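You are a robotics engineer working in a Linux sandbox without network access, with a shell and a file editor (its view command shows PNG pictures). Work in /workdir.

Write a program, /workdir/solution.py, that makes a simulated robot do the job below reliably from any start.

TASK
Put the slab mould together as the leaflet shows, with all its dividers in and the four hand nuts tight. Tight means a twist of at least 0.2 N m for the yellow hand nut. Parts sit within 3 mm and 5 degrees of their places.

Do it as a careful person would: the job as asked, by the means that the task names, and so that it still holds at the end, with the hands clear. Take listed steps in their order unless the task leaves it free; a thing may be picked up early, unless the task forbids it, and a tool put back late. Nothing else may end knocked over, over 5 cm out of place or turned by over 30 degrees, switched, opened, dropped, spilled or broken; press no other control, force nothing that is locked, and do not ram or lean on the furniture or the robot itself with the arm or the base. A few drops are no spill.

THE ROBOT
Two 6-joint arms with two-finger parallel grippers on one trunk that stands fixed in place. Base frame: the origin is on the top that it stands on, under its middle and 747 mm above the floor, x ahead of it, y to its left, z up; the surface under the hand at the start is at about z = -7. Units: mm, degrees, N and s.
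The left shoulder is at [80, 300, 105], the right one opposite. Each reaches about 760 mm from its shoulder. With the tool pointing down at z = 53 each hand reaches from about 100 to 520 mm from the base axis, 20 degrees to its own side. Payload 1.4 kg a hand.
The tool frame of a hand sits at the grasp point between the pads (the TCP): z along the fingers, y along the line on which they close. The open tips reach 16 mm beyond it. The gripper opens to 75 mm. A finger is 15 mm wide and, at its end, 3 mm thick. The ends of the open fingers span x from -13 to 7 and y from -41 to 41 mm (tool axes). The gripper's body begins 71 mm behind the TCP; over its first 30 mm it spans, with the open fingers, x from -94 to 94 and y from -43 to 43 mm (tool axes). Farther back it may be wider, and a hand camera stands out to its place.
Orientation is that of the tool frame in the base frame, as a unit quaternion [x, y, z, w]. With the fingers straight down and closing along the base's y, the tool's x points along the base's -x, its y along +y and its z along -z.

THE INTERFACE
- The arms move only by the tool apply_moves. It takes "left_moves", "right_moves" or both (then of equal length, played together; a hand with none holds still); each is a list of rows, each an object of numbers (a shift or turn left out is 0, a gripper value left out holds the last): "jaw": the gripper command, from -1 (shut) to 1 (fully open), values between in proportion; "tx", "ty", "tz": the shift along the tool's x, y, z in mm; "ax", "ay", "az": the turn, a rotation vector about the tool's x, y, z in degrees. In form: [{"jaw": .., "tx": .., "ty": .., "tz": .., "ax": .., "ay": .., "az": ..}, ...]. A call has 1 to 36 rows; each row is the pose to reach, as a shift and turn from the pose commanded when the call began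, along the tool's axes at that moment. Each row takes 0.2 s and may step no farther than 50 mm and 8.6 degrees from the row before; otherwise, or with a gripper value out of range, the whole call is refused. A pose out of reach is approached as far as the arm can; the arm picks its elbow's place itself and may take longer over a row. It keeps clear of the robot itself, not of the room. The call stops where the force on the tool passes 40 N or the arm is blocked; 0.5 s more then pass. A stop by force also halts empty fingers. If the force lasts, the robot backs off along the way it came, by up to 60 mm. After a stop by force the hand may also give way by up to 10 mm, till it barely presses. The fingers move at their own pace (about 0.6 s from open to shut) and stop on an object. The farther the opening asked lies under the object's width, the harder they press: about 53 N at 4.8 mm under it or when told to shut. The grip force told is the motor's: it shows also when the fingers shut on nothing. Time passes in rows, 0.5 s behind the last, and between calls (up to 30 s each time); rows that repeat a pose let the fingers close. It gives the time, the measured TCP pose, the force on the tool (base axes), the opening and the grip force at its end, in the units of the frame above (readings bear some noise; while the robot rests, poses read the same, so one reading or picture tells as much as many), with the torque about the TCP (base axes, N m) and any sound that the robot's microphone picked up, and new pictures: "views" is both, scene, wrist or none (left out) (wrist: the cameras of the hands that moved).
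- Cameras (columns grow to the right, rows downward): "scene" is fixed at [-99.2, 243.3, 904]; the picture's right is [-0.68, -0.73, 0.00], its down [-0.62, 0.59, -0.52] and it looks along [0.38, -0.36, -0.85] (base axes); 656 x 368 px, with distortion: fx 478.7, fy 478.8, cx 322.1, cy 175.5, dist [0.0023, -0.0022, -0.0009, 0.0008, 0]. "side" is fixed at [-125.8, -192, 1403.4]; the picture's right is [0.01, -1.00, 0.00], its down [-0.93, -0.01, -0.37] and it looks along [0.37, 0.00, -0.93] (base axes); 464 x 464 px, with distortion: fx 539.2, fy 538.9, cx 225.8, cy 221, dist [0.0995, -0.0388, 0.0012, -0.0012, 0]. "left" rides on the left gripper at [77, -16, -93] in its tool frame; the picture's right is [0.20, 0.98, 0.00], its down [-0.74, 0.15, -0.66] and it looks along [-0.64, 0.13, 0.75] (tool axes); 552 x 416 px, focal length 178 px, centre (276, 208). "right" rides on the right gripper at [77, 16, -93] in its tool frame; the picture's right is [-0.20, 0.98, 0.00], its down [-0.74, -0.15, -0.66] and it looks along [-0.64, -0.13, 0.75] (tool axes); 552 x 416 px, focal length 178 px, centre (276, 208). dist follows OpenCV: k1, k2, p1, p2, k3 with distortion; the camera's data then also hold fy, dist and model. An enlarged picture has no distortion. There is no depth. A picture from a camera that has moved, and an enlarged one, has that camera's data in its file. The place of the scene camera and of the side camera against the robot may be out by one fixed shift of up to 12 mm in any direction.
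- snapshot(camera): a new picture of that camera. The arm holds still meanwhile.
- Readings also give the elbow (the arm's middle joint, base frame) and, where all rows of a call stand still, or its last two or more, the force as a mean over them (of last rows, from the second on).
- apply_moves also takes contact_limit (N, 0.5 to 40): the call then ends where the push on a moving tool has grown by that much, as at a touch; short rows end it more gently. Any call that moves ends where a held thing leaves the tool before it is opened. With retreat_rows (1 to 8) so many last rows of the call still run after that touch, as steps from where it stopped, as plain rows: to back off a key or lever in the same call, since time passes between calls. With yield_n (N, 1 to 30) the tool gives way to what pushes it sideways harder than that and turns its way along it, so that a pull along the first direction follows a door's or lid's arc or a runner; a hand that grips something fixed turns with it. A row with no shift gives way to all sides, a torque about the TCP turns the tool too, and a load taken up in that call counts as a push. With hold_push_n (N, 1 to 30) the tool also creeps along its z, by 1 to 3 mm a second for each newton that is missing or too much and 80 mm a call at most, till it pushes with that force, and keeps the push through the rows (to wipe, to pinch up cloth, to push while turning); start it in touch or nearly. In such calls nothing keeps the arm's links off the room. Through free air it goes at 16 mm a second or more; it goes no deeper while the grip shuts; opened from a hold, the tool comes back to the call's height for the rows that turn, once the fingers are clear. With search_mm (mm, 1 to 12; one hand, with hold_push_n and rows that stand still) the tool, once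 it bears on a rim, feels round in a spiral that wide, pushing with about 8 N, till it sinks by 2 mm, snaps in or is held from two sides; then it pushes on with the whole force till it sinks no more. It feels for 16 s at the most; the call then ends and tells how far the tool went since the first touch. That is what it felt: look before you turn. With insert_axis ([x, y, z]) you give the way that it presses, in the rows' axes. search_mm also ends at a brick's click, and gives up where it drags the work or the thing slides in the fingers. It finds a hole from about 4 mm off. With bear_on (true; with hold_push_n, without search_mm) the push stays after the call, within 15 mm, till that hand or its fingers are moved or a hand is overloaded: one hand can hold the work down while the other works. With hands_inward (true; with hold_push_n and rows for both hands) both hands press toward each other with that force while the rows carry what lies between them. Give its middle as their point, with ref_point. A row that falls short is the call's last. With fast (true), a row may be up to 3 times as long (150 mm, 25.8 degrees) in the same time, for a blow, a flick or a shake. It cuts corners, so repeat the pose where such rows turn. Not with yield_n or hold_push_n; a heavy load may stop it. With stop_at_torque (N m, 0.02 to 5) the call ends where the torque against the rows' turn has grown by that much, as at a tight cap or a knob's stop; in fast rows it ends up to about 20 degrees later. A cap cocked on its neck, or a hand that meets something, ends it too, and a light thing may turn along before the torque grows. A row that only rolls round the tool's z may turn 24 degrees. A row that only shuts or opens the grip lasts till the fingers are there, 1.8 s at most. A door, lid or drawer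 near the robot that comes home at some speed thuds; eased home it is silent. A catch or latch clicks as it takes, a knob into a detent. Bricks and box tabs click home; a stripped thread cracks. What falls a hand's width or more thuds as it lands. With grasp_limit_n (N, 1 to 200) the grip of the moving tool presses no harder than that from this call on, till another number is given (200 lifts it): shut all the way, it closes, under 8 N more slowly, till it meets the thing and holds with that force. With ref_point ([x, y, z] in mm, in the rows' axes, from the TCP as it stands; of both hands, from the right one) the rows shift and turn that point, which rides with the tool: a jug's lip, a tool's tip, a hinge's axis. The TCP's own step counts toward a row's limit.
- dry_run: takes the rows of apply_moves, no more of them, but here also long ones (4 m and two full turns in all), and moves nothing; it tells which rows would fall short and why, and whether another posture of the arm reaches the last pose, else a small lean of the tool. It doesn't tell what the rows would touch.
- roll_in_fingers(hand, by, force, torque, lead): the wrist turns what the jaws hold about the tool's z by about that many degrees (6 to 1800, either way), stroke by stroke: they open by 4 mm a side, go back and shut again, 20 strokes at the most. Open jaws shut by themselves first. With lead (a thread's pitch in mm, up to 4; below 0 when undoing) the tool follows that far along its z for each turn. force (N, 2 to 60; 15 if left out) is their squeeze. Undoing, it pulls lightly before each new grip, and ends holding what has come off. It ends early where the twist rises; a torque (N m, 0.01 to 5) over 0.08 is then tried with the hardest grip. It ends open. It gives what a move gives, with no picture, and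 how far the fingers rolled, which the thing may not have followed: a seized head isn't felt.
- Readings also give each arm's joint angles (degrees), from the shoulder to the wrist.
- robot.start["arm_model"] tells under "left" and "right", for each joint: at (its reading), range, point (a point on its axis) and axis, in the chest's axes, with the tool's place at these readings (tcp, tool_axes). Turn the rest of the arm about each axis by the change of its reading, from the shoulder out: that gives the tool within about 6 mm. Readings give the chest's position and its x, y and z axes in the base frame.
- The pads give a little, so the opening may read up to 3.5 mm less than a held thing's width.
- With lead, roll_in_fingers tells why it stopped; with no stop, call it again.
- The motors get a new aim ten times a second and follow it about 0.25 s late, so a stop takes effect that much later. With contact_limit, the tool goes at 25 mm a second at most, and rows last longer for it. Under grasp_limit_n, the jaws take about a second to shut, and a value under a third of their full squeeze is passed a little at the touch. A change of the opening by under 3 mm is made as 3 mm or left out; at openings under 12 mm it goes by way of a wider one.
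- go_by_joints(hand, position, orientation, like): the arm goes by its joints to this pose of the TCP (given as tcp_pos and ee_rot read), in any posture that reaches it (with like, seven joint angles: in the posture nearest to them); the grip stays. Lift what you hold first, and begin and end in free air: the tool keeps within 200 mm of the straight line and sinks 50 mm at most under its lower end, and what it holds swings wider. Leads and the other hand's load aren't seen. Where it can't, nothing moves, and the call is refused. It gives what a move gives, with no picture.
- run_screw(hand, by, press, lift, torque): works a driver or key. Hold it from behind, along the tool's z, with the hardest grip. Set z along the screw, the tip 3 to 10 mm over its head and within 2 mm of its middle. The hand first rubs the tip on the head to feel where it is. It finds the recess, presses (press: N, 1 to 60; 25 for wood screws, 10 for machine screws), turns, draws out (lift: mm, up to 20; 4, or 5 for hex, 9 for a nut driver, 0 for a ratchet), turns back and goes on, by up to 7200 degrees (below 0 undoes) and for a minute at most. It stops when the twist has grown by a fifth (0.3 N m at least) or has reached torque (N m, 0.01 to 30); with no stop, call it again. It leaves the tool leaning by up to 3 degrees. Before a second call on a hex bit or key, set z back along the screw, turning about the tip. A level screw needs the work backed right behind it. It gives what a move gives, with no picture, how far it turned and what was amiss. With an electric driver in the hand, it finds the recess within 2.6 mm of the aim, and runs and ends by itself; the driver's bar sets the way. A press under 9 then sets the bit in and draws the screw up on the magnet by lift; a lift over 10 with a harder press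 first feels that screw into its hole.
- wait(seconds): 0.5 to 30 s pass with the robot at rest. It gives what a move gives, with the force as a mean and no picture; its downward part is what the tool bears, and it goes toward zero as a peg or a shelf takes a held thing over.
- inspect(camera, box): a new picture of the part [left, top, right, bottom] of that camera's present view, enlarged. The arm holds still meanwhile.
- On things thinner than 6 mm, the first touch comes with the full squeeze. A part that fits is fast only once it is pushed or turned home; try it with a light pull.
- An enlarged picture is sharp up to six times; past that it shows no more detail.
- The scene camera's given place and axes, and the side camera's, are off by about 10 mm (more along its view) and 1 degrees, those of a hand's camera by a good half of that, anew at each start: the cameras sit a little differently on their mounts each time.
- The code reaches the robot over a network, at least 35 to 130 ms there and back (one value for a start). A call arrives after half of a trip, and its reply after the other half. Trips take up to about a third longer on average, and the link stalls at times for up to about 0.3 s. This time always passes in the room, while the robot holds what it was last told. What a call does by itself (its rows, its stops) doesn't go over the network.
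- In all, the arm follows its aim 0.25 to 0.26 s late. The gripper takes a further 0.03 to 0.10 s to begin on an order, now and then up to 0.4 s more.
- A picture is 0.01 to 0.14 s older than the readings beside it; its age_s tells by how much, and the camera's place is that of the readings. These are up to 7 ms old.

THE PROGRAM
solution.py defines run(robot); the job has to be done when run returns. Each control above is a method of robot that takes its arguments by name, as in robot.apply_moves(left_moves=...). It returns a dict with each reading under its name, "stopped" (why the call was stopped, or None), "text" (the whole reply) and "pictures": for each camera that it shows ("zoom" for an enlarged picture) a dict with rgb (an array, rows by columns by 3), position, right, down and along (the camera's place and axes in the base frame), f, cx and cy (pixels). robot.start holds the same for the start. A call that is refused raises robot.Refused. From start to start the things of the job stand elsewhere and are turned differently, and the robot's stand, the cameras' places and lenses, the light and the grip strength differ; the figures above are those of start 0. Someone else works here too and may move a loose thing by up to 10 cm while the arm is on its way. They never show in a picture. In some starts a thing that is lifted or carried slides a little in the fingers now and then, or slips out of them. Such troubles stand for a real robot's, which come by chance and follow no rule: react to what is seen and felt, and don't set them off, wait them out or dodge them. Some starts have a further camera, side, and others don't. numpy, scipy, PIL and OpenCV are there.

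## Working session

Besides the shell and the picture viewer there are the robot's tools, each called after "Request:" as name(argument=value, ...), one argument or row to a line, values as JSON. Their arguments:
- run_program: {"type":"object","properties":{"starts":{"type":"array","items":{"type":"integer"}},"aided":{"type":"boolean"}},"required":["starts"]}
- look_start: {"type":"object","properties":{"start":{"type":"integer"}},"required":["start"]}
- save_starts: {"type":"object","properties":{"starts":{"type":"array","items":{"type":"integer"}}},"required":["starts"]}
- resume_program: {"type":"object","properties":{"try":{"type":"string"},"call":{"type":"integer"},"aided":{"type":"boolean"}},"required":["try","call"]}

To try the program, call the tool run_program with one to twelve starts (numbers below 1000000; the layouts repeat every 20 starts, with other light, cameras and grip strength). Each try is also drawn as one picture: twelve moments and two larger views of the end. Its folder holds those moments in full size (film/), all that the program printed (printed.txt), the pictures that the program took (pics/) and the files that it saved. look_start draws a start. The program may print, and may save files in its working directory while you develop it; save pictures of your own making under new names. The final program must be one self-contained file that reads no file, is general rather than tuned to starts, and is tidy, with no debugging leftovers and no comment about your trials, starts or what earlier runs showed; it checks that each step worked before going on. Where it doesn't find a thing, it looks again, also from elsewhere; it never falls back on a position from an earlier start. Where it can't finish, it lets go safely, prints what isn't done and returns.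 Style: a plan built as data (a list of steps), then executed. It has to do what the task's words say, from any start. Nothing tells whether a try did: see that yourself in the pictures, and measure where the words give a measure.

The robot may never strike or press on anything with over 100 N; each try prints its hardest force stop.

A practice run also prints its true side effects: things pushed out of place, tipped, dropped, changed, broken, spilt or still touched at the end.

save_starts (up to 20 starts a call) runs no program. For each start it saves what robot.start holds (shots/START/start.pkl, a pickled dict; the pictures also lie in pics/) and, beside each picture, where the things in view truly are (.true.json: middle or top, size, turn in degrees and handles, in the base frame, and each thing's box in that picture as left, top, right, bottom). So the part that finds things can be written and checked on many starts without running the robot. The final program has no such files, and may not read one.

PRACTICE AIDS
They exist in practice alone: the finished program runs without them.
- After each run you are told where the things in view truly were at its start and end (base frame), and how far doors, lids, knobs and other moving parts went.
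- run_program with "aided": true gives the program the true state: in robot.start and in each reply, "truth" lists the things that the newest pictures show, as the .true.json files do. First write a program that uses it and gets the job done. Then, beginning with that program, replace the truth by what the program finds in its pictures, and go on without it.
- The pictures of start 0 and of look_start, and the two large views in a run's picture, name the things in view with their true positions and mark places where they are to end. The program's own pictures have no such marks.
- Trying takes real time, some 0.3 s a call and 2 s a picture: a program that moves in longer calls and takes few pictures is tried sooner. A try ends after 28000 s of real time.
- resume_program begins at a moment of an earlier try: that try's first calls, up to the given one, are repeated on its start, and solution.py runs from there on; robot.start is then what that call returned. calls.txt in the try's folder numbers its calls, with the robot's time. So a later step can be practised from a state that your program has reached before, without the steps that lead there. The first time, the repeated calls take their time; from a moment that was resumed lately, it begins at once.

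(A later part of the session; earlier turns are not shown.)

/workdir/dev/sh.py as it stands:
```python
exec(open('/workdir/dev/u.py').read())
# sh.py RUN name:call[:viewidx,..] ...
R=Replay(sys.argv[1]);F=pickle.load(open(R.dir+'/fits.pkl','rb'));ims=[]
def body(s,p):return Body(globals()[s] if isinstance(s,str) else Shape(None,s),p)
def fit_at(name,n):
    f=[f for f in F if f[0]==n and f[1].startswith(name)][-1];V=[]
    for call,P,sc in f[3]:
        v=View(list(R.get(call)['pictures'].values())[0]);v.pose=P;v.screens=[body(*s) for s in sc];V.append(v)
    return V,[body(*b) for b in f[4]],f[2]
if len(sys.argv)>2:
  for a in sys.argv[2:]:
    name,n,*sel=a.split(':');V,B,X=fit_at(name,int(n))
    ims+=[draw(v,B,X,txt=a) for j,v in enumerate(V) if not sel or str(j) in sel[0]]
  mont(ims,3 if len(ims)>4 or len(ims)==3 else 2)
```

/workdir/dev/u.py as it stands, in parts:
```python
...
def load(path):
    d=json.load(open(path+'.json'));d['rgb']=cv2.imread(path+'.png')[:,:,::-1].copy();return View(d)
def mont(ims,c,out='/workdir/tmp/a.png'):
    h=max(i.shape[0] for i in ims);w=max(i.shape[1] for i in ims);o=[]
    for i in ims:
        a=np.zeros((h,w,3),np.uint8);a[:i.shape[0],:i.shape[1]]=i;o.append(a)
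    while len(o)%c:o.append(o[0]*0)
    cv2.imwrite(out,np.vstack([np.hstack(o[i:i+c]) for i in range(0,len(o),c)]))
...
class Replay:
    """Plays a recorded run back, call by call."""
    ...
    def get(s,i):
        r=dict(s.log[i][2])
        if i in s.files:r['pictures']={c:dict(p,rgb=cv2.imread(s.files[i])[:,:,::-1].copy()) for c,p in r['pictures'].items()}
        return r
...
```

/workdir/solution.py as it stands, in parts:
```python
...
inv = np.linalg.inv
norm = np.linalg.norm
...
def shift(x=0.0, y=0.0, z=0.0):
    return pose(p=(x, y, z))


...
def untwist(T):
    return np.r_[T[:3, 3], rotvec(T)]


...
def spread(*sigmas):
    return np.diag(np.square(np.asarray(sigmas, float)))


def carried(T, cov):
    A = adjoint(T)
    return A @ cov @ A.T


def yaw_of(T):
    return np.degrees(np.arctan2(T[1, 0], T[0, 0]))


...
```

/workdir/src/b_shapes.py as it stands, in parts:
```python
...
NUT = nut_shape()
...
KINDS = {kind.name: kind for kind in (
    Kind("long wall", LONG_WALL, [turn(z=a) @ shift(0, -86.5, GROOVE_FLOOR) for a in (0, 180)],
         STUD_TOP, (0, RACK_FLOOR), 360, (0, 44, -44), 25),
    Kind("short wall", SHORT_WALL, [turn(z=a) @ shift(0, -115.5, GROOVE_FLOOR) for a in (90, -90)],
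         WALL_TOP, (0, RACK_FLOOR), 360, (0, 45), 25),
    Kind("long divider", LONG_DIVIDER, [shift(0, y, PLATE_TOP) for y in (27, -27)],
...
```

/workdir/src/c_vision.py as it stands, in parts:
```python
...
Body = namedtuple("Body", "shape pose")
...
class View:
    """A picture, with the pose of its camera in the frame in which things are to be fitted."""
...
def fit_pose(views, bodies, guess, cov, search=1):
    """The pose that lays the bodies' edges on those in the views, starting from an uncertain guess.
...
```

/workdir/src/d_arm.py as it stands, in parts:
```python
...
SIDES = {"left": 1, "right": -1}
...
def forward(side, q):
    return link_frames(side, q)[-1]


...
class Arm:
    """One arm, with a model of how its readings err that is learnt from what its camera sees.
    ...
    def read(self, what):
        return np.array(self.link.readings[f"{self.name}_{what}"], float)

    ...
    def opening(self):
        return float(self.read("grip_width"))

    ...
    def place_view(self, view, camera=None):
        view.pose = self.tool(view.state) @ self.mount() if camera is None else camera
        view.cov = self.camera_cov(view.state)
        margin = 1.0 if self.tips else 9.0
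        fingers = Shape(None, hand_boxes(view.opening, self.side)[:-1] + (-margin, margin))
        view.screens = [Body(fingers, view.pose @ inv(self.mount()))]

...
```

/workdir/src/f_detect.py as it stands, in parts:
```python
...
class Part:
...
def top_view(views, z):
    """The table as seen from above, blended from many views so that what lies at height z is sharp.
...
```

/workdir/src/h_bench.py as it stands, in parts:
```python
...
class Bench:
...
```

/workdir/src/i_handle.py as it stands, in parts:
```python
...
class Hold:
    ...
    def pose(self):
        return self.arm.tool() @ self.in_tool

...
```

```bash
cd /workdir && python3 dev/sh.py 018_start41 part:1208 && cp tmp/a.png tmp/b.png; ls runs/018_start53/film; cat src/f_detect.py
```

```text
00_0s.png
01_243s.png
02_486s.png
03_665s.png
04_753s.png
05_827s.png
06_887s.png
07_916s.png
08_983s.png
09_1058s.png
10_1308s.png
11_1562s.png


# ---------------------------------------------------------------- finding the loose parts

TABLE = Grid(2.0)
# For each material: its hue, how far the hue may stray, and its least and greatest saturation.
COLOURS = {"wood": (36, 14, 0.25, 0.75), "white": (0, 181, 0.0, 0.2), "teal": (186, 25, 0.22, 1.0),
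           "pink": (338, 24, 0.17, 1.0), "rust": (18, 10, 0.35, 1.0), "yellow": (45, 10, 0.58, 1.0)}


class Part:
    def __init__(self, kind, where):
        self.kind, self.shape, self.pose = kind, kind.shape, where


def coloured(rgb, material):
    hue, sat, _ = hue_sat_value(rgb)
    middle, stray, least, most = COLOURS[material]
    return (np.abs(wrap(hue - middle)) < stray) & (sat >= least) & (sat <= most)


def disc(diameter):
    cells = int(diameter / TABLE.cell) // 2 * 2 + 1
    return cv2.getStructuringElement(cv2.MORPH_ELLIPSE, (cells, cells))


def standing(T, level):
    return shift(*T[:2, 3], level) @ turn(z=yaw_of(T))


def clear_of_hand(view):
    """For each pixel a weight that fades out toward the fingers and the picture's rim."""
    mask = np.pad(np.ones(view.size[::-1] - 2, np.uint8), 1)
    hand = view.screens[0]
    for box in hand.shape.boxes:
        pixels = view.project(apply(hand.pose, list(itertools.product(*box))))
        cv2.fillConvexPoly(mask, cv2.convexHull(np.clip(pixels, -3000, 3000).astype(np.int32)), 0)
    return np.minimum(cv2.distanceTransform(mask, cv2.DIST_L2, 3) / 12, 1)


def top_view(views, z):
    """The table as seen from above, blended from many views so that what lies at height z is sharp.

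    The table itself comes out with a brightness of about 1.
    """
    total = np.zeros(TABLE.shape + (4,), np.float32)
    points = TABLE.points(z)
    for view in views:
        eye = view.pose[:3, 3]
        window = TABLE.window(eye, 2.2 * (eye[2] - z))
        pixels = view.project(points[window]).astype(np.float32)
        steepness = (eye[2] - z) / norm(points[window] - eye, axis=2)
        weight = cv2.remap(clear_of_hand(view), pixels, None, cv2.INTER_LINEAR)
        weight *= view.f * np.maximum(steepness - 0.41, 0) ** 2
        colours = view.colours(pixels)
        greys = colours[(weight > 0) & coloured(colours, "white"), 1]
        level = np.clip(np.percentile(greys, 20), 35, 130) if len(greys) > 500 else 75
        total[window] += np.dstack([colours * (weight / level)[..., None], weight])
    return total[..., :3] / (total[..., 3:] + 1e-6)


def strip_guesses(top, shape, count):
    """Places and turns at which a bright line in the top view has the length of this shape."""
    length, width, _ = shape.high - shape.low
    light = top.max(2) * coloured(top, shape.material)
    ridge = cv2.morphologyEx(light, cv2.MORPH_TOPHAT, disc(width + (40 if width > 20 else 10)))
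    crest = (light > 0.85 * cv2.dilate(light, disc(12))) & (light > 0.7 * cv2.dilate(light, np.ones((61, 61))))
    votes = np.clip((ridge / (light + 0.01) - 0.04) / 0.12, 0, 1) * crest
    xy, votes = TABLE.xy[votes > 0], votes[votes > 0]
    guesses = []
    while len(guesses) < count and len(xy) > 20:
        best = (0, None)
        for yaw in np.arange(0, 180, 1.5):
            turned = xy @ rot((0, 0, yaw))[:2, :2]
            corner = turned.min(0) - (length, 2 * width)
            index = np.round((turned - corner) / (4, 2)).astype(int)
            size = index.max(0) + (int(length / 4), int(width))
            cells = np.bincount(index @ (size[1], 1), votes, size.prod()).reshape(size).astype(np.float32)
            across, along = int(width / 2) // 2 * 2 + 1, int(length / 4) // 2 * 2 + 1
            inside, longer = [cv2.boxFilter(cells, -1, (across, n), normalize=False) for n in (along, along + 12)]
            score = (2 * inside - longer) / (2 * across * along)
            if score.max() > best[0]:
                middle = corner + np.multiply(np.unravel_index(score.argmax(), size), (4, 2))
                best = (score.max(), turn(z=yaw) @ shift(*middle))
        if best[0] < 0.2:
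            break
        guesses.append(best[1])
        rest = (np.abs(apply(inv(best[1]), np.c_[xy, 0 * votes])[:, :2]) > (length / 2, width / 2 + 5)).any(1)
        xy, votes = xy[rest], votes[rest]
    return guesses


def nut_guesses(top, count):
    share = cv2.filter2D(coloured(top, "yellow").astype(np.float32), -1, disc(22) / disc(22).sum())
    guesses = []
    while len(guesses) < count and share.max() > 0.4:
        xy = TABLE.place(np.unravel_index(share.argmax(), TABLE.shape))
        guesses.append(shift(*xy))
        share[TABLE.window(xy, 20)] = 0
    return guesses


def resting_cov(view, T, mm, degrees):
    """Doubt about how a thing that stands level at about T appears in a view."""
    return spread(mm, mm, 0.8, 0.3, 0.3, degrees) + carried(inv(T) @ view.pose, 3 * view.cov)


def screened(views, bodies):
    """Copies of the views in which these bodies hide what lies behind them."""
    views = [copy.copy(view) for view in views]
    for view in views:
        view.screens = view.screens + list(bodies)
    return views


def best_views(views, part, count):
    def worth(view):
        points = apply(part.pose, Edges(view, [Body(part.shape, np.eye(4))], part.pose, stride=3).points)
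        depth = apply(inv(view.pose), points)[:, 2]
        return np.sum(np.sqrt(view.f / depth) * (view.pose[2, 3] / norm(points - view.pose[:3, 3], axis=1)))

    return sorted(views, key=worth, reverse=True)[:count]


def confirm(views, kind, guess):
    """Tries a guess, each way round, against the edges in the best views. Gives its support and the part."""
    guess = standing(guess, np.mean(kind.levels))
    views = best_views(views, Part(kind, guess), 4)
    bodies = [Body(kind.shape, np.eye(4))]
    turns, doubt = {360: ((0, 180), 1.0), 180: ((0,), 1.0), 60: ((0, 20, 40), 8.0)}[kind.period]
    rise = np.std(kind.levels)
    found = []
    for yaw in turns:
        T = guess @ turn(z=yaw)
        fits = [fit_pose([view], bodies, T, resting_cov(view, T, 3, doubt) + spread(4, 0, rise, 0, 0, 0))
                for view in views]
        T = max(fits, key=lambda fit: fit.count).pose
        fit = fit_pose(views, bodies, standing(T, T[2, 3]), spread(2, 2, 1 + rise, 0.3, 0.3, doubt), search=0)
        alone = np.average([f.support for f in fits], weights=[f.count + 1e-3 for f in fits])
        level = min(kind.levels, key=lambda z: abs(z - fit.pose[2, 3]))
        found.append((0.7 * alone + 0.3 * fit.support, Part(kind, standing(fit.pose, level))))
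    return max(found, key=lambda pair: pair[0])


def overlap(a, b):
    spine = apply(inv(b.pose) @ a.pose, np.linspace(a.shape.low * (1, 0, 0), a.shape.high * (1, 0, 0), 30))
    return (np.abs(spine[:, :2]) < b.shape.high[:2] + 1).all(1).any()


def find_parts(views, kind, allowed, others):
    """The parts of this kind that show in the views within the allowed cells, the surest first."""
    allowed = allowed.astype(np.uint8)
    for other in others:
        TABLE.paint(allowed, apply(other.pose, corners(other.shape, 4)), 0)
    top = top_view(views, np.mean(kind.levels) + kind.shape.high[2]) * allowed[..., None]
    count = len(kind.seats) + 2
    guesses = nut_guesses(top, count) if kind.shape is NUT else strip_guesses(top, kind.shape, count)
    tried = sorted([confirm(screened(views, others), kind, guess) for guess in guesses], key=lambda pair: -pair[0])
    parts = []
    for support, part in tried:
        if 0.35 < support < 0.75:
            neighbours = [p for s, p in tried if s > 0.5 and not overlap(part, p)]
            support, part = confirm(screened(views, [*others, *neighbours]), kind, part.pose)
        if support > (0.58 if kind.shape.high[1] < 3 else 0.66) and not any(overlap(part, p) for p in parts):
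            parts.append(part)
    return parts


def find_leaflet(top, plate):
    """The middle of the line on which the leaflet's stand meets the table behind the plate; x points into it."""
    light = top.max(2)[::2, ::2]
    pale = np.where(light > 1.5, 1, -1.0 * (light > 0.1)).astype(np.float32)
    away = TABLE.xy[::2, ::2] - plate[:2, 3]
    behind = (away[..., 0] > 100) & (away[..., 0] < 300) & (np.abs(away[..., 1]) < 300)
    span = np.arange(-70, 71) * 2 * TABLE.cell
    patch = np.stack(np.meshgrid(span, span, [0], indexing="ij"), -1)[:, :, 0]
    found = []
    for askew in np.arange(-15, 16, 1.5):
        yaw = wrap(yaw_of(plate) - 90, 180) + askew
        x, y, _ = np.moveaxis(apply(turn(z=-yaw), patch), -1, 0)
        board = (x >= 0) & (x < 70) & (np.abs(y) < LEAFLET_HALF)
        rim = (x > -16) & (x < 30) & (np.abs(y) < LEAFLET_HALF + 30)
        pattern = np.where(board, 1.0, -1.0 * rim).astype(np.float32)
        match = cv2.filter2D(pale, -1, pattern, borderType=cv2.BORDER_CONSTANT) * behind
        found.append((match.max() * (1 - 0.02 * abs(askew)), yaw, np.unravel_index(match.argmax(), match.shape)))
    _, yaw, index = max(found)
    return shift(*TABLE.place(2 * np.array(index))) @ turn(z=yaw)


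def find_racks(top, plate, parts):
    """The cells taken up by the wooden racks."""
    wood = (coloured(top, "wood") & (top.max(2) > 0.9)).astype(np.uint8)
    TABLE.paint(wood, apply(plate, corners(PLATE, 8)), 0)
    for part in parts:
        if part.pose[2, 3] == 0:
            TABLE.paint(wood, apply(part.pose, corners(part.shape, 8)), 0)
    wood = cv2.morphologyEx(wood, cv2.MORPH_OPEN, disc(6))
    for part in parts:
        if part.pose[2, 3] == RACK_FLOOR and part.shape is not LONG_WALL:
            TABLE.paint(wood, apply(part.pose, list(itertools.product((-70, 70), (-20, 20), [0]))), 1)
    labels, count = ndimage.label(cv2.morphologyEx(wood, cv2.MORPH_CLOSE, disc(60)))
    racks = np.zeros(TABLE.shape, np.uint8)
    for label in range(1, count + 1):
        if (labels == label).sum() > 1000:
            TABLE.paint(racks, cv2.boxPoints(cv2.minAreaRect(TABLE.xy[labels == label].astype(np.float32))), 1)
    for part in parts:
        if part.pose[2, 3] == RACK_FLOOR:
            TABLE.paint(racks, apply(part.pose, list(itertools.product((-70, 70), (-22, 22), [0]))), 1)
    return racks
```

View /workdir/tmp/b.png

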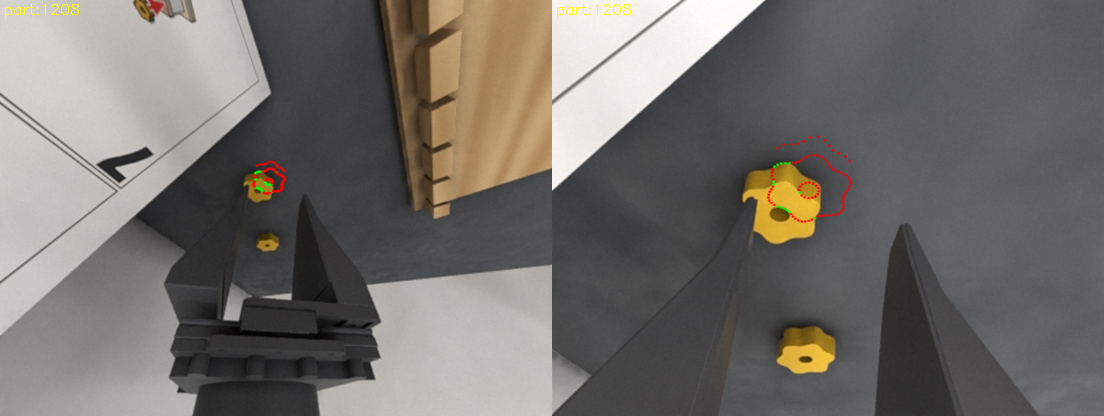

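```bash
cd /workdir && cat src/c_vision.py && cat > tmp/q.py <<'E'
exec(open('/workdir/dev/u.py').read())
import gzip
d=pickle.load(gzip.open('runs/018_start41/state_1204.gz'));print([(n,p[:3,3]) for n,p in d['loose']],d['plate'][:3,3],yaw_of(d['plate']))
for a in d['arms']:print(a['errors'],np.sqrt(np.diag(a['errors_cov'])))
R=Replay('018_start41')
for i in range(1203,1207):
    nm,k,r=R.log[i]
    if nm=='apply_moves':print(i,r['left_tcp_pos'],r['left_wrist_force'],r['left_joint angles'])
E
python3 tmp/q.py; grep -A0 -i nut shots/1/pics/*scene.true.json | head -3; ls shots/1 shots/1/pics
```

```text
# ---------------------------------------------------------------- pictures and edge fitting

GREY = np.array([0.30, 0.59, 0.11])
# For each material, the mix of red, green and blue in which it outshines what lies around it.
CONTRAST = {
    "wood": (1.0, 0.0, -0.75),
    "white": (-0.2, 0.2, 1.0),
    "teal": (-1.0, 0.5, 0.5),
    "pink": (0.7, -1.4, 0.7),
    "rust": (1.2, -1.5, 0.3),
    "yellow": (0.0, 1.0, -1.0),
    "black": (-0.4, -0.4, -0.2),
}

Body = namedtuple("Body", "shape pose")
Fit = namedtuple("Fit", "pose cov support count")


class View:
    """A picture, with the pose of its camera in the frame in which things are to be fitted."""

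    def __init__(self, picture):
        self.rgb = np.array(picture["rgb"], np.float32)
        self.f = float(picture["f"])
        self.centre = np.array([picture["cx"], picture["cy"]], float) - 0.5
        self.size = np.array(self.rgb.shape[1::-1])
        u, _, vt = np.linalg.svd(np.array([picture[k] for k in ("right", "down", "along")], float).T)
        self.pose = pose(u @ vt, picture["position"])
        self.screens = []

    def pixels(self, points):
        """Pixels of points given in the camera's frame."""
        return points[..., :2] / np.maximum(points[..., 2:], 1.0) * self.f + self.centre

    def project(self, points):
        return self.pixels(apply(inv(self.pose), points))

    def shows(self, pixels, margin=3):
        return ((pixels >= margin) & (pixels <= self.size - 1 - margin)).all(-1)

    def rays(self, pixels):
        flat = (np.asarray(pixels, float) - self.centre) / self.f
        return np.concatenate([flat, np.ones_like(flat[..., :1])], -1) @ self.pose[:3, :3].T

    def on_level(self, pixels, z):
        rays = self.rays(pixels)
        return self.pose[:3, 3] + rays * (z - self.pose[2, 3]) / np.minimum(rays[..., 2:], -1e-3)

    def colours(self, pixels):
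        grid = np.asarray(pixels, np.float32)
        taken = cv2.remap(self.rgb, grid.reshape(len(grid), -1, 2), None, cv2.INTER_LINEAR,
                          borderMode=cv2.BORDER_REPLICATE)
        return taken.reshape(grid.shape[:-1] + (3,))


def unhidden(eye, points, bodies):
    free = np.ones(len(points), bool)
    for body in bodies:
        back = inv(body.pose)
        free[free] = ~body.shape.hides(apply(back, eye), apply(back, points[free]))
    return free


class Edges:
    """The visible edge samples of some bodies in one view, and the picture's profile across each."""

    def __init__(self, view, bodies, X, stride=1):
        self.view = view
        self.to_camera = inv(view.pose)
        C = self.to_camera @ X
        eye = inv(C)[:3, 3]
        samples = np.concatenate([b.shape.samples[::stride] @ b.pose[:3, :3].T for b in bodies])
        owner = np.concatenate([np.full(len(b.shape.samples[::stride]), i) for i, b in enumerate(bodies)])
        samples[:, 0] += np.array([b.pose[:3, 3] for b in bodies])[owner]
        sight = eye - samples[:, 0]
        facing = np.einsum("nij,nj->ni", samples[:, 2:], sight / norm(sight, axis=1, keepdims=True))
        local = apply(C, samples[:, 0])
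        keep = (local[:, 2] > 15) & view.shows(view.pixels(local)) & (facing.max(1) > 0.1)
        lifted = samples[keep, 0] + 0.03 * (samples[keep, 2] + samples[keep, 3])
        screens = [Body(s.shape, inv(X) @ s.pose) for s in view.screens]
        keep[keep] = unhidden(eye, lifted, screens + list(bodies))
        samples, facing, local, owner = samples[keep], facing[keep], local[keep], owner[keep]

        pixels = view.pixels(local)
        along = view.pixels(local + 0.1 * samples[:, 1] @ C[:3, :3].T) - pixels
        along /= norm(along, axis=1, keepdims=True) + 1e-12
        across = along[:, ::-1] * (1, -1)
        # On an outline the part outshines its ground. Where both faces show, the upper one is the brighter,
        # except on a nut, which is small enough to lie in the hand's shadow.
        crease = facing.min(1) > 0.04
        height = samples[:, 2:, 2]
        bright = np.where(crease, height.argmax(1), facing.argmax(1))
        inward = -samples[np.arange(len(samples)), 3 - bright]
        side = ((view.pixels(local + 0.1 * inward @ C[:3, :3].T) - pixels) * across).sum(1)
        usable = ~crease | (height.max(1) > 0.7)
        mix = np.where(crease[:, None], GREY, np.array([CONTRAST[b.shape.material] for b in bodies])[owner])
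        self.points, self.owner, self.mix = samples[usable, 0], owner[usable], mix[usable]
        self.either_way = (crease & np.array([b.shape is NUT for b in bodies])[owner])[usable]
        self.pixels, self.along = pixels[usable], along[usable]
        self.across = (across * np.where(side < 0, -1, 1)[:, None])[usable]

    def offsets(self, X):
        """How far each sample moves across its edge under pose X, and the slope of that by a twist."""
        C = self.to_camera @ X
        local = apply(C, self.points)
        moved = ((self.view.pixels(local) - self.pixels) * self.across).sum(1)
        depth = np.maximum(local[:, 2:], 1.0)
        slope = np.c_[self.across, -(self.across * local[:, :2] / depth).sum(1)] * self.view.f / depth @ C[:3, :3]
        return moved, np.c_[slope, np.radians(np.cross(self.points, slope))]

    def candidates(self, reach, count=4):
        """The places and strengths of the best steps of the right sign across each sample."""
        steps = np.arange(-reach - 2, reach + 2.1, 0.5)
        grid = (self.pixels[:, None, None] + self.across[:, None, None] * steps[:, None]
                + self.along[:, None, None] * np.array([-1.0, 0.0, 1.0])[:, None, None])
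        profile = self.view.colours(grid).mean(1)
        rise = (profile[:, 4:] + profile[:, 3:-1] - profile[:, 1:-3] - profile[:, :-4]) / 3
        signed = np.einsum("nkc,nc->nk", rise, self.mix)[:, 1:-1]
        signed[self.either_way] = np.abs(signed[self.either_way])
        size = norm(rise, axis=2)
        before, at, after = size[:, :-2], size[:, 1:-1], size[:, 2:]
        peak = (at >= before) & (at > after) & (signed > 1.5) & (at > 5) & self.view.shows(grid[:, 1, 3:-3], 1)
        strength = np.where(peak, signed / (np.abs(signed) + 4), 0)
        place = steps[3:-3] + 0.25 * (before - after) / np.minimum(before - 2 * at + after, -1e-6)
        best = np.argsort(-strength, axis=1)[:, :count]
        strength = np.take_along_axis(strength, best, 1)
        return np.where(strength > 0, np.take_along_axis(place, best, 1), 1e3), strength


def nearest_steps(places, strengths, moved, width):
    """Residual and robust weight of the step that suits each sample best."""
    gap = places - moved[..., None]
    weight = strengths / (1 + (gap / width) ** 2) ** 2
    best = weight.argmax(-1)[..., None]
    return np.take_along_axis(gap, best, -1)[..., 0], np.take_along_axis(weight, best, -1)[..., 0]


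def search_pose(views, bodies, X, cov, tries=60):
    """Many guesses round X slide onto the pictures' edges; the best supported one wins."""
    found = []
    for view in views:
        edges = Edges(view, bodies, X, stride=1 + sum(len(b.shape.samples) for b in bodies) // 900)
        if len(edges.points) >= 8:
            J = edges.offsets(X)[1]
            sigma = np.percentile(np.sqrt(np.einsum("ni,ij,nj->n", J, cov, J)), 80)
            found.append((J, np.full(len(J), sigma), *edges.candidates(int(np.clip(3 * sigma, 4, 45)), 5)))
    if not found:
        return X
    J, sigmas, places, strengths = map(np.concatenate, zip(*found))
    stiffness = inv(cov)
    d = np.random.default_rng(0).normal(size=(tries, 6)) @ np.linalg.cholesky(cov).T * 1.2
    d[0] = 0
    for width in np.geomspace(np.maximum(2.0, 0.9 * sigmas), 1.5, 8):
        gap, weight = nearest_steps(places, strengths, d @ J.T, width[:, None])
        weight = weight / width ** 2
        H = (weight[:, None] * J.T) @ J + stiffness
        d = d + np.linalg.solve(H, ((weight * gap) @ J - d @ stiffness)[..., None])[..., 0]
    score = nearest_steps(places, strengths, d @ J.T, 1.5)[1].sum(1) - 0.3 * ((d @ stiffness) * d).sum(1)
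    return X @ twist(d[score.argmax()])


def fit_pose(views, bodies, guess, cov, search=1):
    """The pose that lays the bodies' edges on those in the views, starting from an uncertain guess.

    The rough search for it uses so many of the first views.
    """
    X = guess
    if search:
        X = search_pose(views[:search], bodies, X, cov)
        X = search_pose(views[:search], bodies, X, cov / 4, tries=20)
    H = stiffness = inv(cov)
    for reach, widths in ((5, (3.0, 2.0, 1.5)), (3, (1.5, 1.0, 1.0))):
        sets = [e for e in (Edges(v, bodies, X) for v in views) if len(e.points)]
        if not sets:
            return Fit(guess, cov, 0.0, 0)
        places, strengths = map(np.concatenate, zip(*[e.candidates(reach, 2) for e in sets]))
        for width in widths:
            moved, J = map(np.concatenate, zip(*[e.offsets(X) for e in sets]))
            gap, weight = nearest_steps(places, strengths, moved, width)
            H = J.T @ (J * weight[:, None]) + stiffness
            X = X @ twist(np.linalg.solve(H, J.T @ (weight * gap) - stiffness @ untwist(inv(guess) @ X)))
    found = np.abs(gap) < 0.8
    return Fit(X, inv(H), float(found.mean()), int(found.sum()))
[('hand nut', array([559.55, 402.67,   0.  ])), ('hand nut', array([588.68, 491.29,   0.  ]))] [313.65  70.68   0.  ] 89.69518891468856
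[31.9   0.52 -2.85 -0.05 -0.66  0.25 -0.11  0.07  0.11  5.54 -0.66  0.77 -2.21  0.84 -4.13  0.41  0.79 -0.01] [0.42 0.35 1.67 0.08 0.11 1.41 1.41 0.13 0.43 0.37 0.06 0.22 0.41 0.22 0.3  0.07 0.16 0.17]
[10.99 -4.32  1.25 -0.39 -0.59 -0.07 -0.14 -0.08  0.01  0.42 -1.32  2.24  0.31  2.09  3.67  0.43  0.47  0.57] [0.51 0.43 1.52 0.12 0.12 1.41 1.41 0.16 0.38 0.34 0.08 0.22 0.37 0.2  0.27 0.06 0.15 0.17]
1204 [521.1, 380.3, 136.8] [-4.6, -1.3, -3.5] [-11.3, 44.1, 0.0, 39.9, 81.6, 95.3, 37.9]
1205 [548.8, 406.0, 50.4] [-2.0, -0.2, -0.6] [-13.8, 55.3, 0.0, 39.6, 74.3, 95.6, 42.5]
{"time_s": 0.0, "things": [{"name": "long mould wall", "centre": [305.0, -269.0, 31.0], "size": [302.0, 15.0, 48.0], "yaw": 0.0, "tilt": 0, "foot_top_z": [7.0, 55.0], "box": [300, 226, 406, 293]}, {"name": "short mould wall", "centre": [467.0, 105.0, 23.0], "size": [164.0, 15.0, 48.0], "yaw": 90.0, "tilt": 0, "foot_top_z": [-1.0, 47.0], "box": [314, 137, 334, 167]}, {"name": "long mould wall", "centre": [305.0, -227.0, 31.0], "size": [302.0, 15.0, 48.0], "yaw": 0.0, "tilt": 0, "foot_top_z": [7.0, 55.0], "box": [304, 216, 398, 274]}, {"name": "short mould wall", "centre": [306.0, -143.0, 31.0], "size": [164.0, 15.0, 48.0], "yaw": 0.0, "tilt": 0, "foot_top_z": [7.0, 55.0], "box": [318, 206, 356, 239]}, {"name": "long divider", "centre": [352.0, 454.0, 27.0], "size": [222.0, 4.0, 40.0], "yaw": 13.0, "tilt": 0, "foot_top_z": [7.0, 46.0], "box": [218, 96, 272, 131]}, {"name": "long divider", "centre": [360.0, 423.0, 27.0], "size": [222.0, 4.0, 40.0], "yaw": 13.0, "tilt": 0, "foot_top_z": [7.0, 46.0], "box": [224, 100, 278, 135]}, {"name": "short divider", "centre": [367.0, 392.0, 27.0], "size": [164.0, 4.0, 40.0], "yaw": 13.0, "tilt": 0, "foot_top_z": [7.0, 46.0], "box": [237, 107, 278, 135]}, {"name": "short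 divider", "centre": [374.0, 360.0, 27.0], "size": [164.0, 4.0, 40.0], "yaw": 13.0, "tilt": 0, "foot_top_z": [7.0, 46.0], "box": [243, 110, 284, 139]}, {"name": "short divider", "centre": [381.0, 329.0, 27.0], "size": [164.0, 4.0, 40.0], "yaw": 13.0, "tilt": 0, "foot_top_z": [7.0, 46.0], "box": [250, 114, 289, 144]}, {"name": "short divider", "centre": [388.0, 298.0, 27.0], "size": [164.0, 4.0, 40.0], "yaw": 13.0, "tilt": 0, "foot_top_z": [7.0, 46.0], "box": [256, 118, 296, 149]}, {"name": "clamp bar", "centre": [295.0, -342.0, 5.0], "size": [302.0, 22.0, 12.0], "yaw": -4.0, "tilt": 0, "foot_top_z": [-1.0, 11.0], "box": [310, 259, 424, 319]}, {"name": "clamp bar", "centre": [379.0, -419.0, 5.0], "size": [302.0, 22.0, 12.0], "yaw": -174.0, "tilt": 0, "foot_top_z": [-1.0, 11.0], "box": [366, 259, 465, 335]}, {"name": "yellow hand nut", "centre": [581.0, 492.0, 5.0], "size": [25.0, 25.0, 13.0], "yaw": 19.0, "tilt": 0, "foot_top_z": [-1.0, 12.0], "box": [296, 92, 303, 98]}, {"name": "yellow hand nut", "centre": [554.0, 403.0, 5.0], "size": [25.0, 25.0, 13.0], "yaw": -152.0, "tilt": 0, "foot_top_z": [-1.0, 12.0], "box": [301, 105, 309, 112]}, {"name": "yellow hand nut", "centre": [393.0, 604.0, 5.0], "size": [25.0, 25.0, 13.0], "yaw": 134.0, "tilt": 0, "foot_top_z": [-1.0, 12.0], "box": [236, 92, 243, 98]}, {"name": "yellow hand nut", "centre": [354.0, 556.0, 5.0], "size": [25.0, 25.0, 13.0], "yaw": -3.0, "tilt": 0, "foot_top_z": [-1.0, 12.0], "box": [232, 102, 239, 108]}]}
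shots/1:
pics
start.pkl

shots/1/pics:
000_left.json
000_left.png
000_left.true.json
000_right.json
000_right.png
000_right.true.json
000_scene.json
000_scene.png
000_scene.true.json
000_side.json
000_side.png
000_side.true.json
```

```bash
cd /workdir && cat src/e_survey.py
```

```text
# ---------------------------------------------------------------- finding the plate and learning the arms

TABLE_TINT = np.array([0.97, 1.0, 1.03])


class Grid:
    """Square cells over the table; the first index runs along x."""

    def __init__(self, cell, low=(-40, -920), high=(780, 920)):
        self.cell, self.low = cell, np.array(low, float)
        self.xy = np.stack(np.meshgrid(*[np.arange(a, b, cell) for a, b in zip(low, high)], indexing="ij"), -1)
        self.shape = self.xy.shape[:2]

    def points(self, z):
        return np.dstack([self.xy, np.full(self.shape, z)])

    def place(self, index):
        return self.low + self.cell * np.asarray(index, float)

    def window(self, xy, radius):
        return tuple(slice(*np.maximum((c + np.array([-radius, radius])) / self.cell, 0).astype(int))
                     for c in xy[:2] - self.low)

    def paint(self, image, points, value):
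        """Fills the outline of the points."""
        outline = np.round((points[:, 1::-1] - self.low[::-1]) / self.cell * 16).astype(np.int32)
        return cv2.fillConvexPoly(image, cv2.convexHull(outline), float(value), shift=4)

    def at(self, values, xy):
        index = np.clip(np.round((xy[..., :2] - self.low) / self.cell).astype(int), 0, np.subtract(self.shape, 1))
        return values[index[..., 0], index[..., 1]]


def hue_sat_value(rgb):
    return np.moveaxis(cv2.cvtColor(np.asarray(rgb, np.float32), cv2.COLOR_RGB2HSV), -1, 0)


def plate_in(view):
    """The plate's rough pose in a fixed camera's picture: the largest patch of bright wood of its size."""
    grid = Grid(4.0, (0, -650), (700, 650))
    pixels = view.project(grid.points(PLATE_TOP))
    hue, sat, value = hue_sat_value(view.colours(pixels))
    wood = (np.abs(hue - 38) < 11) & (sat > 0.28) & view.shows(pixels)
    if wood.sum() < 500:
        return []
    wood = (wood * np.minimum(value / np.percentile(value[wood], 70), 1) ** 2).astype(np.float32)
    span = np.arange(-55, 56) * grid.cell
    patch = np.stack(np.meshgrid(span, span, [0], indexing="ij"), -1)[:, :, 0]
    found = []
    for yaw in range(0, 180, 2):
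        x, y, _ = np.abs(np.moveaxis(apply(turn(z=-yaw), patch), -1, 0))
        groove = ((np.abs(y - 86.5) < 8) & (x < 151)) | ((np.abs(x - 115.5) < 8) & (y < 80))
        pattern = np.where((x < 162) & (y < 106), 1.0 - 2.5 * groove, -1.0 * ((x < 178) & (y < 122)))
        match = cv2.filter2D(wood, -1, pattern.astype(np.float32), borderType=cv2.BORDER_CONSTANT)
        found.append((match.max(), yaw, np.unravel_index(match.argmax(), grid.shape)))
    return [shift(*grid.place(index)) @ turn(z=yaw) for _, yaw, index in sorted(found, reverse=True)[:3]]


def box_round(view, points, margin):
    pixels = view.project(points)
    return np.r_[np.maximum(pixels.min(0) - margin, 0), np.minimum(pixels.max(0) + margin, view.size)]


def corners(shape, margin=0.0):
    return np.array(list(itertools.product(*zip(shape.low - margin, shape.high + margin))))


def find_plate(link):
    fits = []
    for camera in link.fixed_cameras:
        view = link.view(camera)
        guesses = plate_in(view)
        if guesses:
            close = link.view(camera, box_round(view, apply(guesses[0], corners(PLATE)), 12))
            fits += [fit_pose([close], [Body(PLATE, np.eye(4))], guess, spread(8, 8, 0.1, 0.6, 0.6, 2))
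                     for guess in guesses]
    fits = [fit for fit in fits if fit.support > 0.4]
    if not fits:
        return None
    best = max(fits, key=lambda fit: fit.support).pose
    return shift(*best[:2, 3]) @ turn(z=yaw_of(best))


def locate_camera(arm, views, bodies, frame, doubt=2.0):
    """Fits bodies of known pose to the hand's views. Gives the fit, and the camera's pose that follows from it."""
    to_frame = inv(frame) @ views[0].pose
    fit = fit_pose(views, bodies, frame, carried(to_frame, doubt * arm.camera_cov(views[0].state)))
    return fit, frame @ inv(fit.pose) @ views[0].pose


def learn_from_plate(arm, views, plate):
    bodies = [Body(PLATE, np.eye(4))]
    for view in views:
        arm.place_view(view)
    fit, camera = locate_camera(arm, views, bodies, plate, 1.0 if len(arm.sightings) < 1 else 3.0)
    for view in views:
        arm.place_view(view, camera)
        view.screens.append(Body(STUD_SET, plate))
    fit = fit_pose(views, bodies, plate, spread(20, 20, 20, 8, 8, 8), search=0)
    if fit.support < 0.72 or fit.count < (350 if len(arm.sightings) < 2 else 200):
        return False
    to_camera = inv(camera) @ fit.pose
    arm.add_sighting(views[0].state, plate @ inv(to_camera), carried(to_camera, fit.cov))
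    return True


def colour_cast(views, plate):
    """A camera's tint, taking the table round the plate for grey."""
    ring = np.array([(x, y, 0) for x in range(-300, 301, 10) for y in range(-250, 251, 10)])
    ring = apply(plate, ring[(np.abs(ring[:, :2]) > PLATE.high[:2] + 15).any(1)])
    tints = [np.zeros((1, 3))]
    for view in views:
        pixels = view.project(ring)
        seen = view.shows(pixels) & unhidden(view.pose[:3, 3], ring, view.screens + [Body(PLATE, plate)])
        colours = view.colours(pixels)[seen]
        tints.append(np.log((colours[colours.max(1) < 150] + 1) / TABLE_TINT))
    tints = np.concatenate(tints)
    tints -= tints.mean(1, keepdims=True)
    usual = np.zeros(3)
    for width in (0.3, 0.15, 0.08, 0.05, 0.05):
        usual = np.average(tints, 0, np.exp(-np.square((tints - usual) / width).sum(1)) + 1e-12)
    return np.exp(usual)


def high_postures(arm, plate):
    """Many postures with the hand well above everything on the table, on the plate's side of the arm."""
    rng = np.random.default_rng(0)
    count = 6000
    places = rng.uniform((170, -220, 135), (390, 220, 200), (count, 3))
    places[:, 1] += np.clip(plate[1, 3] + 60 * arm.side, 300 * arm.side - 300, 300 * arm.side + 300)
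    T = tool_pose(places, rng.uniform(-150, 150, count), rng.uniform(-8, 28, count), rng.uniform(-15, 15, count))
    q = arm.joints_for(T)
    return q[(arm.leeway(q) > 3) & (q[:, 1] > -25)]


def plate_viewpoints(arm, plate):
    """The high postures from which the hand's camera sees most of the plate."""
    q = high_postures(arm, plate)
    marks = np.c_[apply(plate, PLATE.samples[::12, 0]), np.ones(len(PLATE.samples[::12]))]
    x, y, z, _ = np.moveaxis(inv(arm.tool(q) @ arm.mount()) @ marks.T, 1, 0)
    seen = ((np.abs(x) < 1.2 * z) & (y > -1.1 * z) & (y < -0.2 * z)).mean(1)
    best = np.argsort(-seen)[:150]
    return list(q[best[seen[best] > 0.6 * seen.max()]])


def fingertip_viewpoints(arm, plate):
    """The high postures in which the hand's camera sees the fingertips against the plate."""
    q = high_postures(arm, plate)
    T = inv(plate) @ arm.tool(q)
    eye = (T @ arm.mount())[:, :3, 3:]
    rays = (T @ np.array([(5, s * 30, z, 1) for s in (1, -1) for z in (22, -5)]).T)[:, :3] - eye
    spots = eye + rays * (PLATE_TOP - eye[:, 2:]) / np.minimum(rays[:, 2:], -1e-3)
    return q[np.argsort((np.abs(spots[:, :2]) - [[107], [78]]).max((1, 2)))[:6]]


def learn_arm(arm, plate):
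    """Looks at the plate from the postures that tell most, till the arm's errors are known."""
    def sight_from(posture):
        arm.swing((arm.aimed_joints() + posture) / 2 - (0, 8, 0, 0, 0, 0), posture)
        views = arm.look(AHEAD)
        if learn_from_plate(arm, views, plate):
            taken.append(views[0])

    taken = []
    postures = plate_viewpoints(arm, plate)
    slopes = [arm.camera_slopes(q) for q in postures]
    arm.jaw = 50.0
    for _ in range(min(24, len(postures))):
        gain = [np.linalg.slogdet(J @ arm.errors_cov @ J.T + arm.play())[1] for J in slopes]
        choice = int(np.argmax(gain)) if arm.sightings else 0
        slopes.pop(choice)
        sight_from(postures.pop(choice))
        if len(arm.sightings) >= 10:
            break
    if len(arm.sightings) < 6:
        raise Trouble(f"the {arm.name} hand's camera did not make out the plate")
    arm.cast = colour_cast(taken, plate)
    for posture in fingertip_viewpoints(arm, plate):
        sight_from(posture)
        if arm.sight_fingertips():
            break
```

```bash
cd /workdir && cat > tmp/q.py <<'E'
import sys;sys.argv=['','018_start41'];exec(open('/workdir/dev/sh.py').read())
import gzip
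d=pickle.load(gzip.open('runs/018_start41/state_1204.gz'));P=d['loose'][0][1];print([yaw_of(p)%60 for n,p in d['loose']],-152%60,19)
for n in(1208,1277,1346):
  V,B,X=fit_at('part',n)
  for cov in (spread(3,3,1,.3,.3,1.5),spread(8,8,1,.3,.3,15)):
    f=fit_pose(V,B,P,cov);print(n,f.support,untwist(inv(P)@f.pose),yaw_of(X)%60)
E
python3 tmp/q.py
```

```text
[np.float64(57.89256650598236), np.float64(49.3793561222015)] 28 19
1208 0.19801980198019803 [ 5.06  0.53  0.13 -0.04  0.    0.03] 57.930483169968504
1208 0.98125 [16.93  5.42  2.73  0.25 -0.16  0.5 ] 57.930483169968504
1277 0.16336633663366337 [ 4.84 -0.01  0.13 -0.02  0.01 -0.11] 58.265016746306195
1277 0.9805194805194806 [16.97  4.95  2.31  0.24 -0.16  0.33] 58.265016746306195
1346 0.19306930693069307 [ 4.89  1.    0.11 -0.04  0.    0.07] 57.65573360453804
1346 0.9938271604938271 [16.76  5.83  2.68  0.24 -0.19  0.6 ] 57.65573360453804
```

```bash
cd /workdir && cat > tmp/q.py <<'E'
import sys;sys.argv=['','018_start41'];exec(open('/workdir/dev/sh.py').read())
import gzip
d=pickle.load(gzip.open('runs/018_start41/state_140.gz'))
T=json.load(open('shots/1/pics/000_scene.true.json'))['things'];print([t for t in T if 'plate' in t['name'] or 'leaf' in t['name']])
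C=np.array([t['centre'][:2] for t in T])
for n,p in d['loose']:
    i=norm(C-p[:2,3],axis=1).argmin();print(n,p[:2,3],p[:2,3]-C[i],round(yaw_of(p),1))
d=pickle.load(gzip.open('runs/018_start41/state_1204.gz'));P=d['loose'][0][1]
V,B,X=fit_at('part',1208);f=fit_pose(V,B,P,spread(8,8,1,.3,.3,15));print(f.pose[:3,3])
P=d['loose'][1][1];f=fit_pose(V,B,P,spread(8,8,1,.3,.3,15));print(f.support,f.pose[:3,3]-P[:3,3])
E
python3 tmp/q.py; grep -E "^[0-9]+ (part|hop)" runs/018_start41/notes.txt | sed 's/sd \[[^]]*\]//' | tr -s ' ' | cut -c1-120 | tail -32
```

```text
[]
long wall [ 312.54 -269.65] [ 7.54 -0.65] -0.3
long wall [ 313.91 -227.76] [ 8.91 -0.76] -0.3
short wall [ 314.1 -144.2] [ 8.1 -1.2] -0.5
short wall [474.56 103.79] [ 7.56 -1.21] 89.8
long divider [359.61 453.73] [ 7.61 -0.27] 13.0
long divider [367.02 422.28] [ 7.02 -0.72] 13.0
short divider [394.56 297.5 ] [ 6.56 -0.5 ] 13.0
short divider [379.92 359.95] [ 5.92 -0.05] 13.0
short divider [373.76 391.24] [ 6.76 -0.76] 13.0
short divider [387.16 328.58] [ 6.16 -0.42] 13.0
clamp bar [ 387.12 -419.66] [ 8.12 -0.66] 5.8
clamp bar [ 302.71 -342.38] [ 7.71 -0.38] 176.4
hand nut [361.81 555.26] [ 7.81 -0.74] 27.1
hand nut [559.55 402.67] [ 5.55 -0.33] -2.1
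hand nut [400.28 602.29] [ 7.28 -1.71] -17.3
hand nut [588.68 491.29] [ 7.68 -0.71] 49.4
[576.66 407.46   2.73]
0.9897959183673469 [14.77  4.74  2.63]
551 hop short wall right [ 0. 0. 41.92 0. -7. 0. ] 1 [312.77 -44.62 12. ]
555 part sup 0.91 n 225 [ 1.02 0.46 -0.29 0.18 -0.24 0.11]
611 hop long divider left [ 0. 0. 37.92 0. -7. 0. ] 0 [286.65 71.28 20. ]
615 part sup 0.81 n 197 [ 2.82 -0.33 -0.01 0.21 0.02 -0.17]
671 hop long divider left [ 0. 0. 37.92 0. -7. 0. ] 1 [340.93 70.15 20. ]
674 part sup 0.70 n 187 [ 2.22 0.77 -0.07 0.08 -0.06 -0.02]
729 hop short divider left [-2. 0. 38.92 0. -7. 0. ] 2 [314.47 136.02 20. ]
732 part sup 0.96 n 194 [ 2.9 -0.7 -0.1 -0.07 -0.08 -0.05]
789 hop short divider left [ -2. 0. 39.65 0. -15. 0. ] 0 [313.93 92.61 20. ]
792 part sup 0.96 n 188 [ 2.74 -0.56 -0.58 -0.01 -0.35 -0.17]
849 hop short divider left [-2. 0. 38. 0. -0. 0.] 3 [312.85 4.46 20. ]
852 part sup 0.94 n 171 [ 2.53 -1.58 -0.4 -0.01 0.03 -0.27]
908 hop short divider left [ -2. 0. 39.65 0. -15. 0. ] 1 [313.5 48.16 20. ]
911 part sup 0.95 n 244 [ 2.24 -1.28 -0.69 0.15 -0.33 -0.43]
1005 hop clamp bar right [ 0. 0. 18.42 10.99 -0. 179.66] 0 [227.2 70.64 60. ]
1009 part sup 0.98 n 204 [ 2.21 -0.19 1.56 0.15 0.18 0.03]
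1062 hop clamp bar right [ 0. 0. 19.52 0. -22. 0. ] 1 [400.8 70.14 60. ]
1065 part sup 0.97 n 210 [-2.41 -0.45 1.9 -0.25 -0.16 -0.03]
1120 hop hand nut left [ 0. 0. 18.42 0. -7. 0. ] 0 [227.96 210.38 72. ]
1124 part sup 0.98 n 200 [ 1.06 0.65 2.09 0.22 -0.35 0.14]
1162 hop hand nut left [ 0. 0. 18.42 3.67 -6.35 59.92] 2 [226.55 -67.53 72. ]
1165 part sup 0.99 n 202 [ 2.65 1.67 3.19 0.52 -0.15 0.37]
1204 hop hand nut left [ 0. 0. 18.42 3.67 -6.35 59.92] 1 [400.89 209.22 72. ]
1208 part sup 0.20 n 41 [ 4.99 0.36 0.34 -0.09 -0.06 0.04]
1274 hop hand nut left [ 0. 0. 18.42 3.67 -6.35 59.92] 1 [399.79 209.49 72. ]
1277 part sup 0.16 n 33 [ 5.88 -0.17 0.64 -0.04 -0.05 -0.14]
1343 hop hand nut left [ 0. 0. 18.42 3.67 -6.35 59.92] 1 [400.01 210.3 72. ]
1346 part sup 0.19 n 38 [ 3.46 1.56 0.27 -0.07 -0.04 0.09]
1412 hop hand nut left [ 0. 0. 18.42 3.67 -6.35 59.92] 1 [401.28 208.82 72. ]
1415 part sup 0.17 n 35 [ 2.8 1.74 0.34 -0.06 -0.03 0.1 ]
1481 hop hand nut left [ 0. 0. 18.42 3.67 -6.35 59.92] 1 [400.8 209.3 72. ]
1484 part sup 0.17 n 35 [ 4.21 -1.43 0.06 -0.08 -0.04 0.04]
```

```bash
cd /workdir && cat > tmp/q.py <<'E'
import sys;sys.argv=['','018_start41'];exec(open('/workdir/dev/sh.py').read())
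import gzip
d=pickle.load(gzip.open('runs/018_start41/state_1204.gz'))
for i in range(1203,1210):
    nm,k,r=R.log[i]
    if 'left_joint angles' in r:
        q=np.delete(r['left_joint angles'],2);print(i,nm,r['time'],r['left_tcp_pos'],forward(1,q)[:3,3],q)
    for c,p in (r.get('pictures') or {}).items():print(i,c,p['position'],p.get('age_s'))
V,B,X=fit_at('part',1208);print(V[0].pose[:3,3])
B=[Body(NUT,p) for n,p in d['loose']];C=V[0].pose
f=fit_pose(V,B,shift(16,5,2.7),carried(C,spread(10,10,10,3,3,3)),search=0);print(f.support,untwist(f.pose),(inv(f.pose)@C)[:3,3]-C[:3,3],np.sqrt(np.diag(f.cov)))
E
python3 tmp/q.py
```

```text
1203 zoom [  55.3 -530.4  278.4] 0.029
1204 apply_moves 1123.3 [521.1, 380.3, 136.8] [520.96 380.3  136.95] [-11.3  44.1  39.9  81.6  95.3  37.9]
1205 apply_moves 1124.8 [548.8, 406.0, 50.4] [548.67 406.24  50.15] [-13.8  55.3  39.6  74.3  95.6  42.5]
1206 left [505.5 320.4 125.3] 0.026
1207 zoom [505.4 320.4 125.3] 0.053
1208 apply_moves 1125.7 [548.1, 405.6, 50.3] [548.6  405.33  50.53] [-13.7  55.2  39.7  74.3  95.6  42.5]
1209 apply_moves 1128.5 [570.9, 411.6, 122.6] [570.97 412.05 122.41] [-13.9  56.2  22.1  80.9  95.4  42.5]
[523.54 314.58 133.17]
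0.9689265536723164 [25.72 -8.78  5.91 -0.88 -0.46  1.27] [-17.66  -4.33  -5.05] [0.64 0.84 4.21 0.25 0.46 0.07]
```

```bash
cd /workdir && cat >> dev/u.py <<'E'
import gzip
def state(run,n):
    d=pickle.load(gzip.open(f'/workdir/runs/{run}/state_{n}.gz'));b=Bench.__new__(Bench);b.arms=[]
    for x in d['arms']:a=Arm.__new__(Arm);a.__dict__.update(x);b.arms.append(a)
    b.arms[0].other,b.arms[1].other=b.arms[::-1]
    b.plate=d['plate'];b.seated={k:Body(KINDS[k[0]].shape,v) for k,v in d['seated'].items()};b.loose=[Part(KINDS[n],p) for n,p in d['loose']]
    b.rack_slots=d['rack_slots'];b.ground=d['ground'].astype(np.float32);b.bare=d['bare'];b.camera_shifts=d.get('camera_shifts',{});b.hold=None;return b
def views_of(R,b,i0,i1):
    class L:readings={}
    V=[]
    for a in b.arms:a.link=L
    for i in range(i1):
        if i>=i0 and R.log[i][0] in('snapshot','inspect') and R.log[i][1]['camera'] in SIDES:
            a=b.arms[R.log[i][1]['camera']=='right'];v=View(list(R.get(i)['pictures'].values())[0]);v.state,v.opening,v.call=a.state(),a.opening(),i;v.rgb/=a.cast;a.place_view(v);V.append(v)
        elif R.log[i][0] not in('snapshot','inspect'):L.readings.update(R.log[i][2])
    return V
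E
cat > tmp/q.py <<'E'
exec(open('/workdir/dev/u.py').read())
R=Replay('018_start41');b=state('018_start41',1204)
ims=[]
for a,z in((1206,1208),(1210,1274)):
    V=views_of(R,b,a,z);t=top_view(V,4.)[180:380,560:760];ims.append(cv2.resize(np.clip(t[::-1,::-1,::-1]*80,0,255).astype(np.uint8),None,fx=2,fy=2))
ims.append(ims[0]//2+ims[1]//2);mont(ims,3)
E
python3 tmp/q.py
```

```text
(no output)
```

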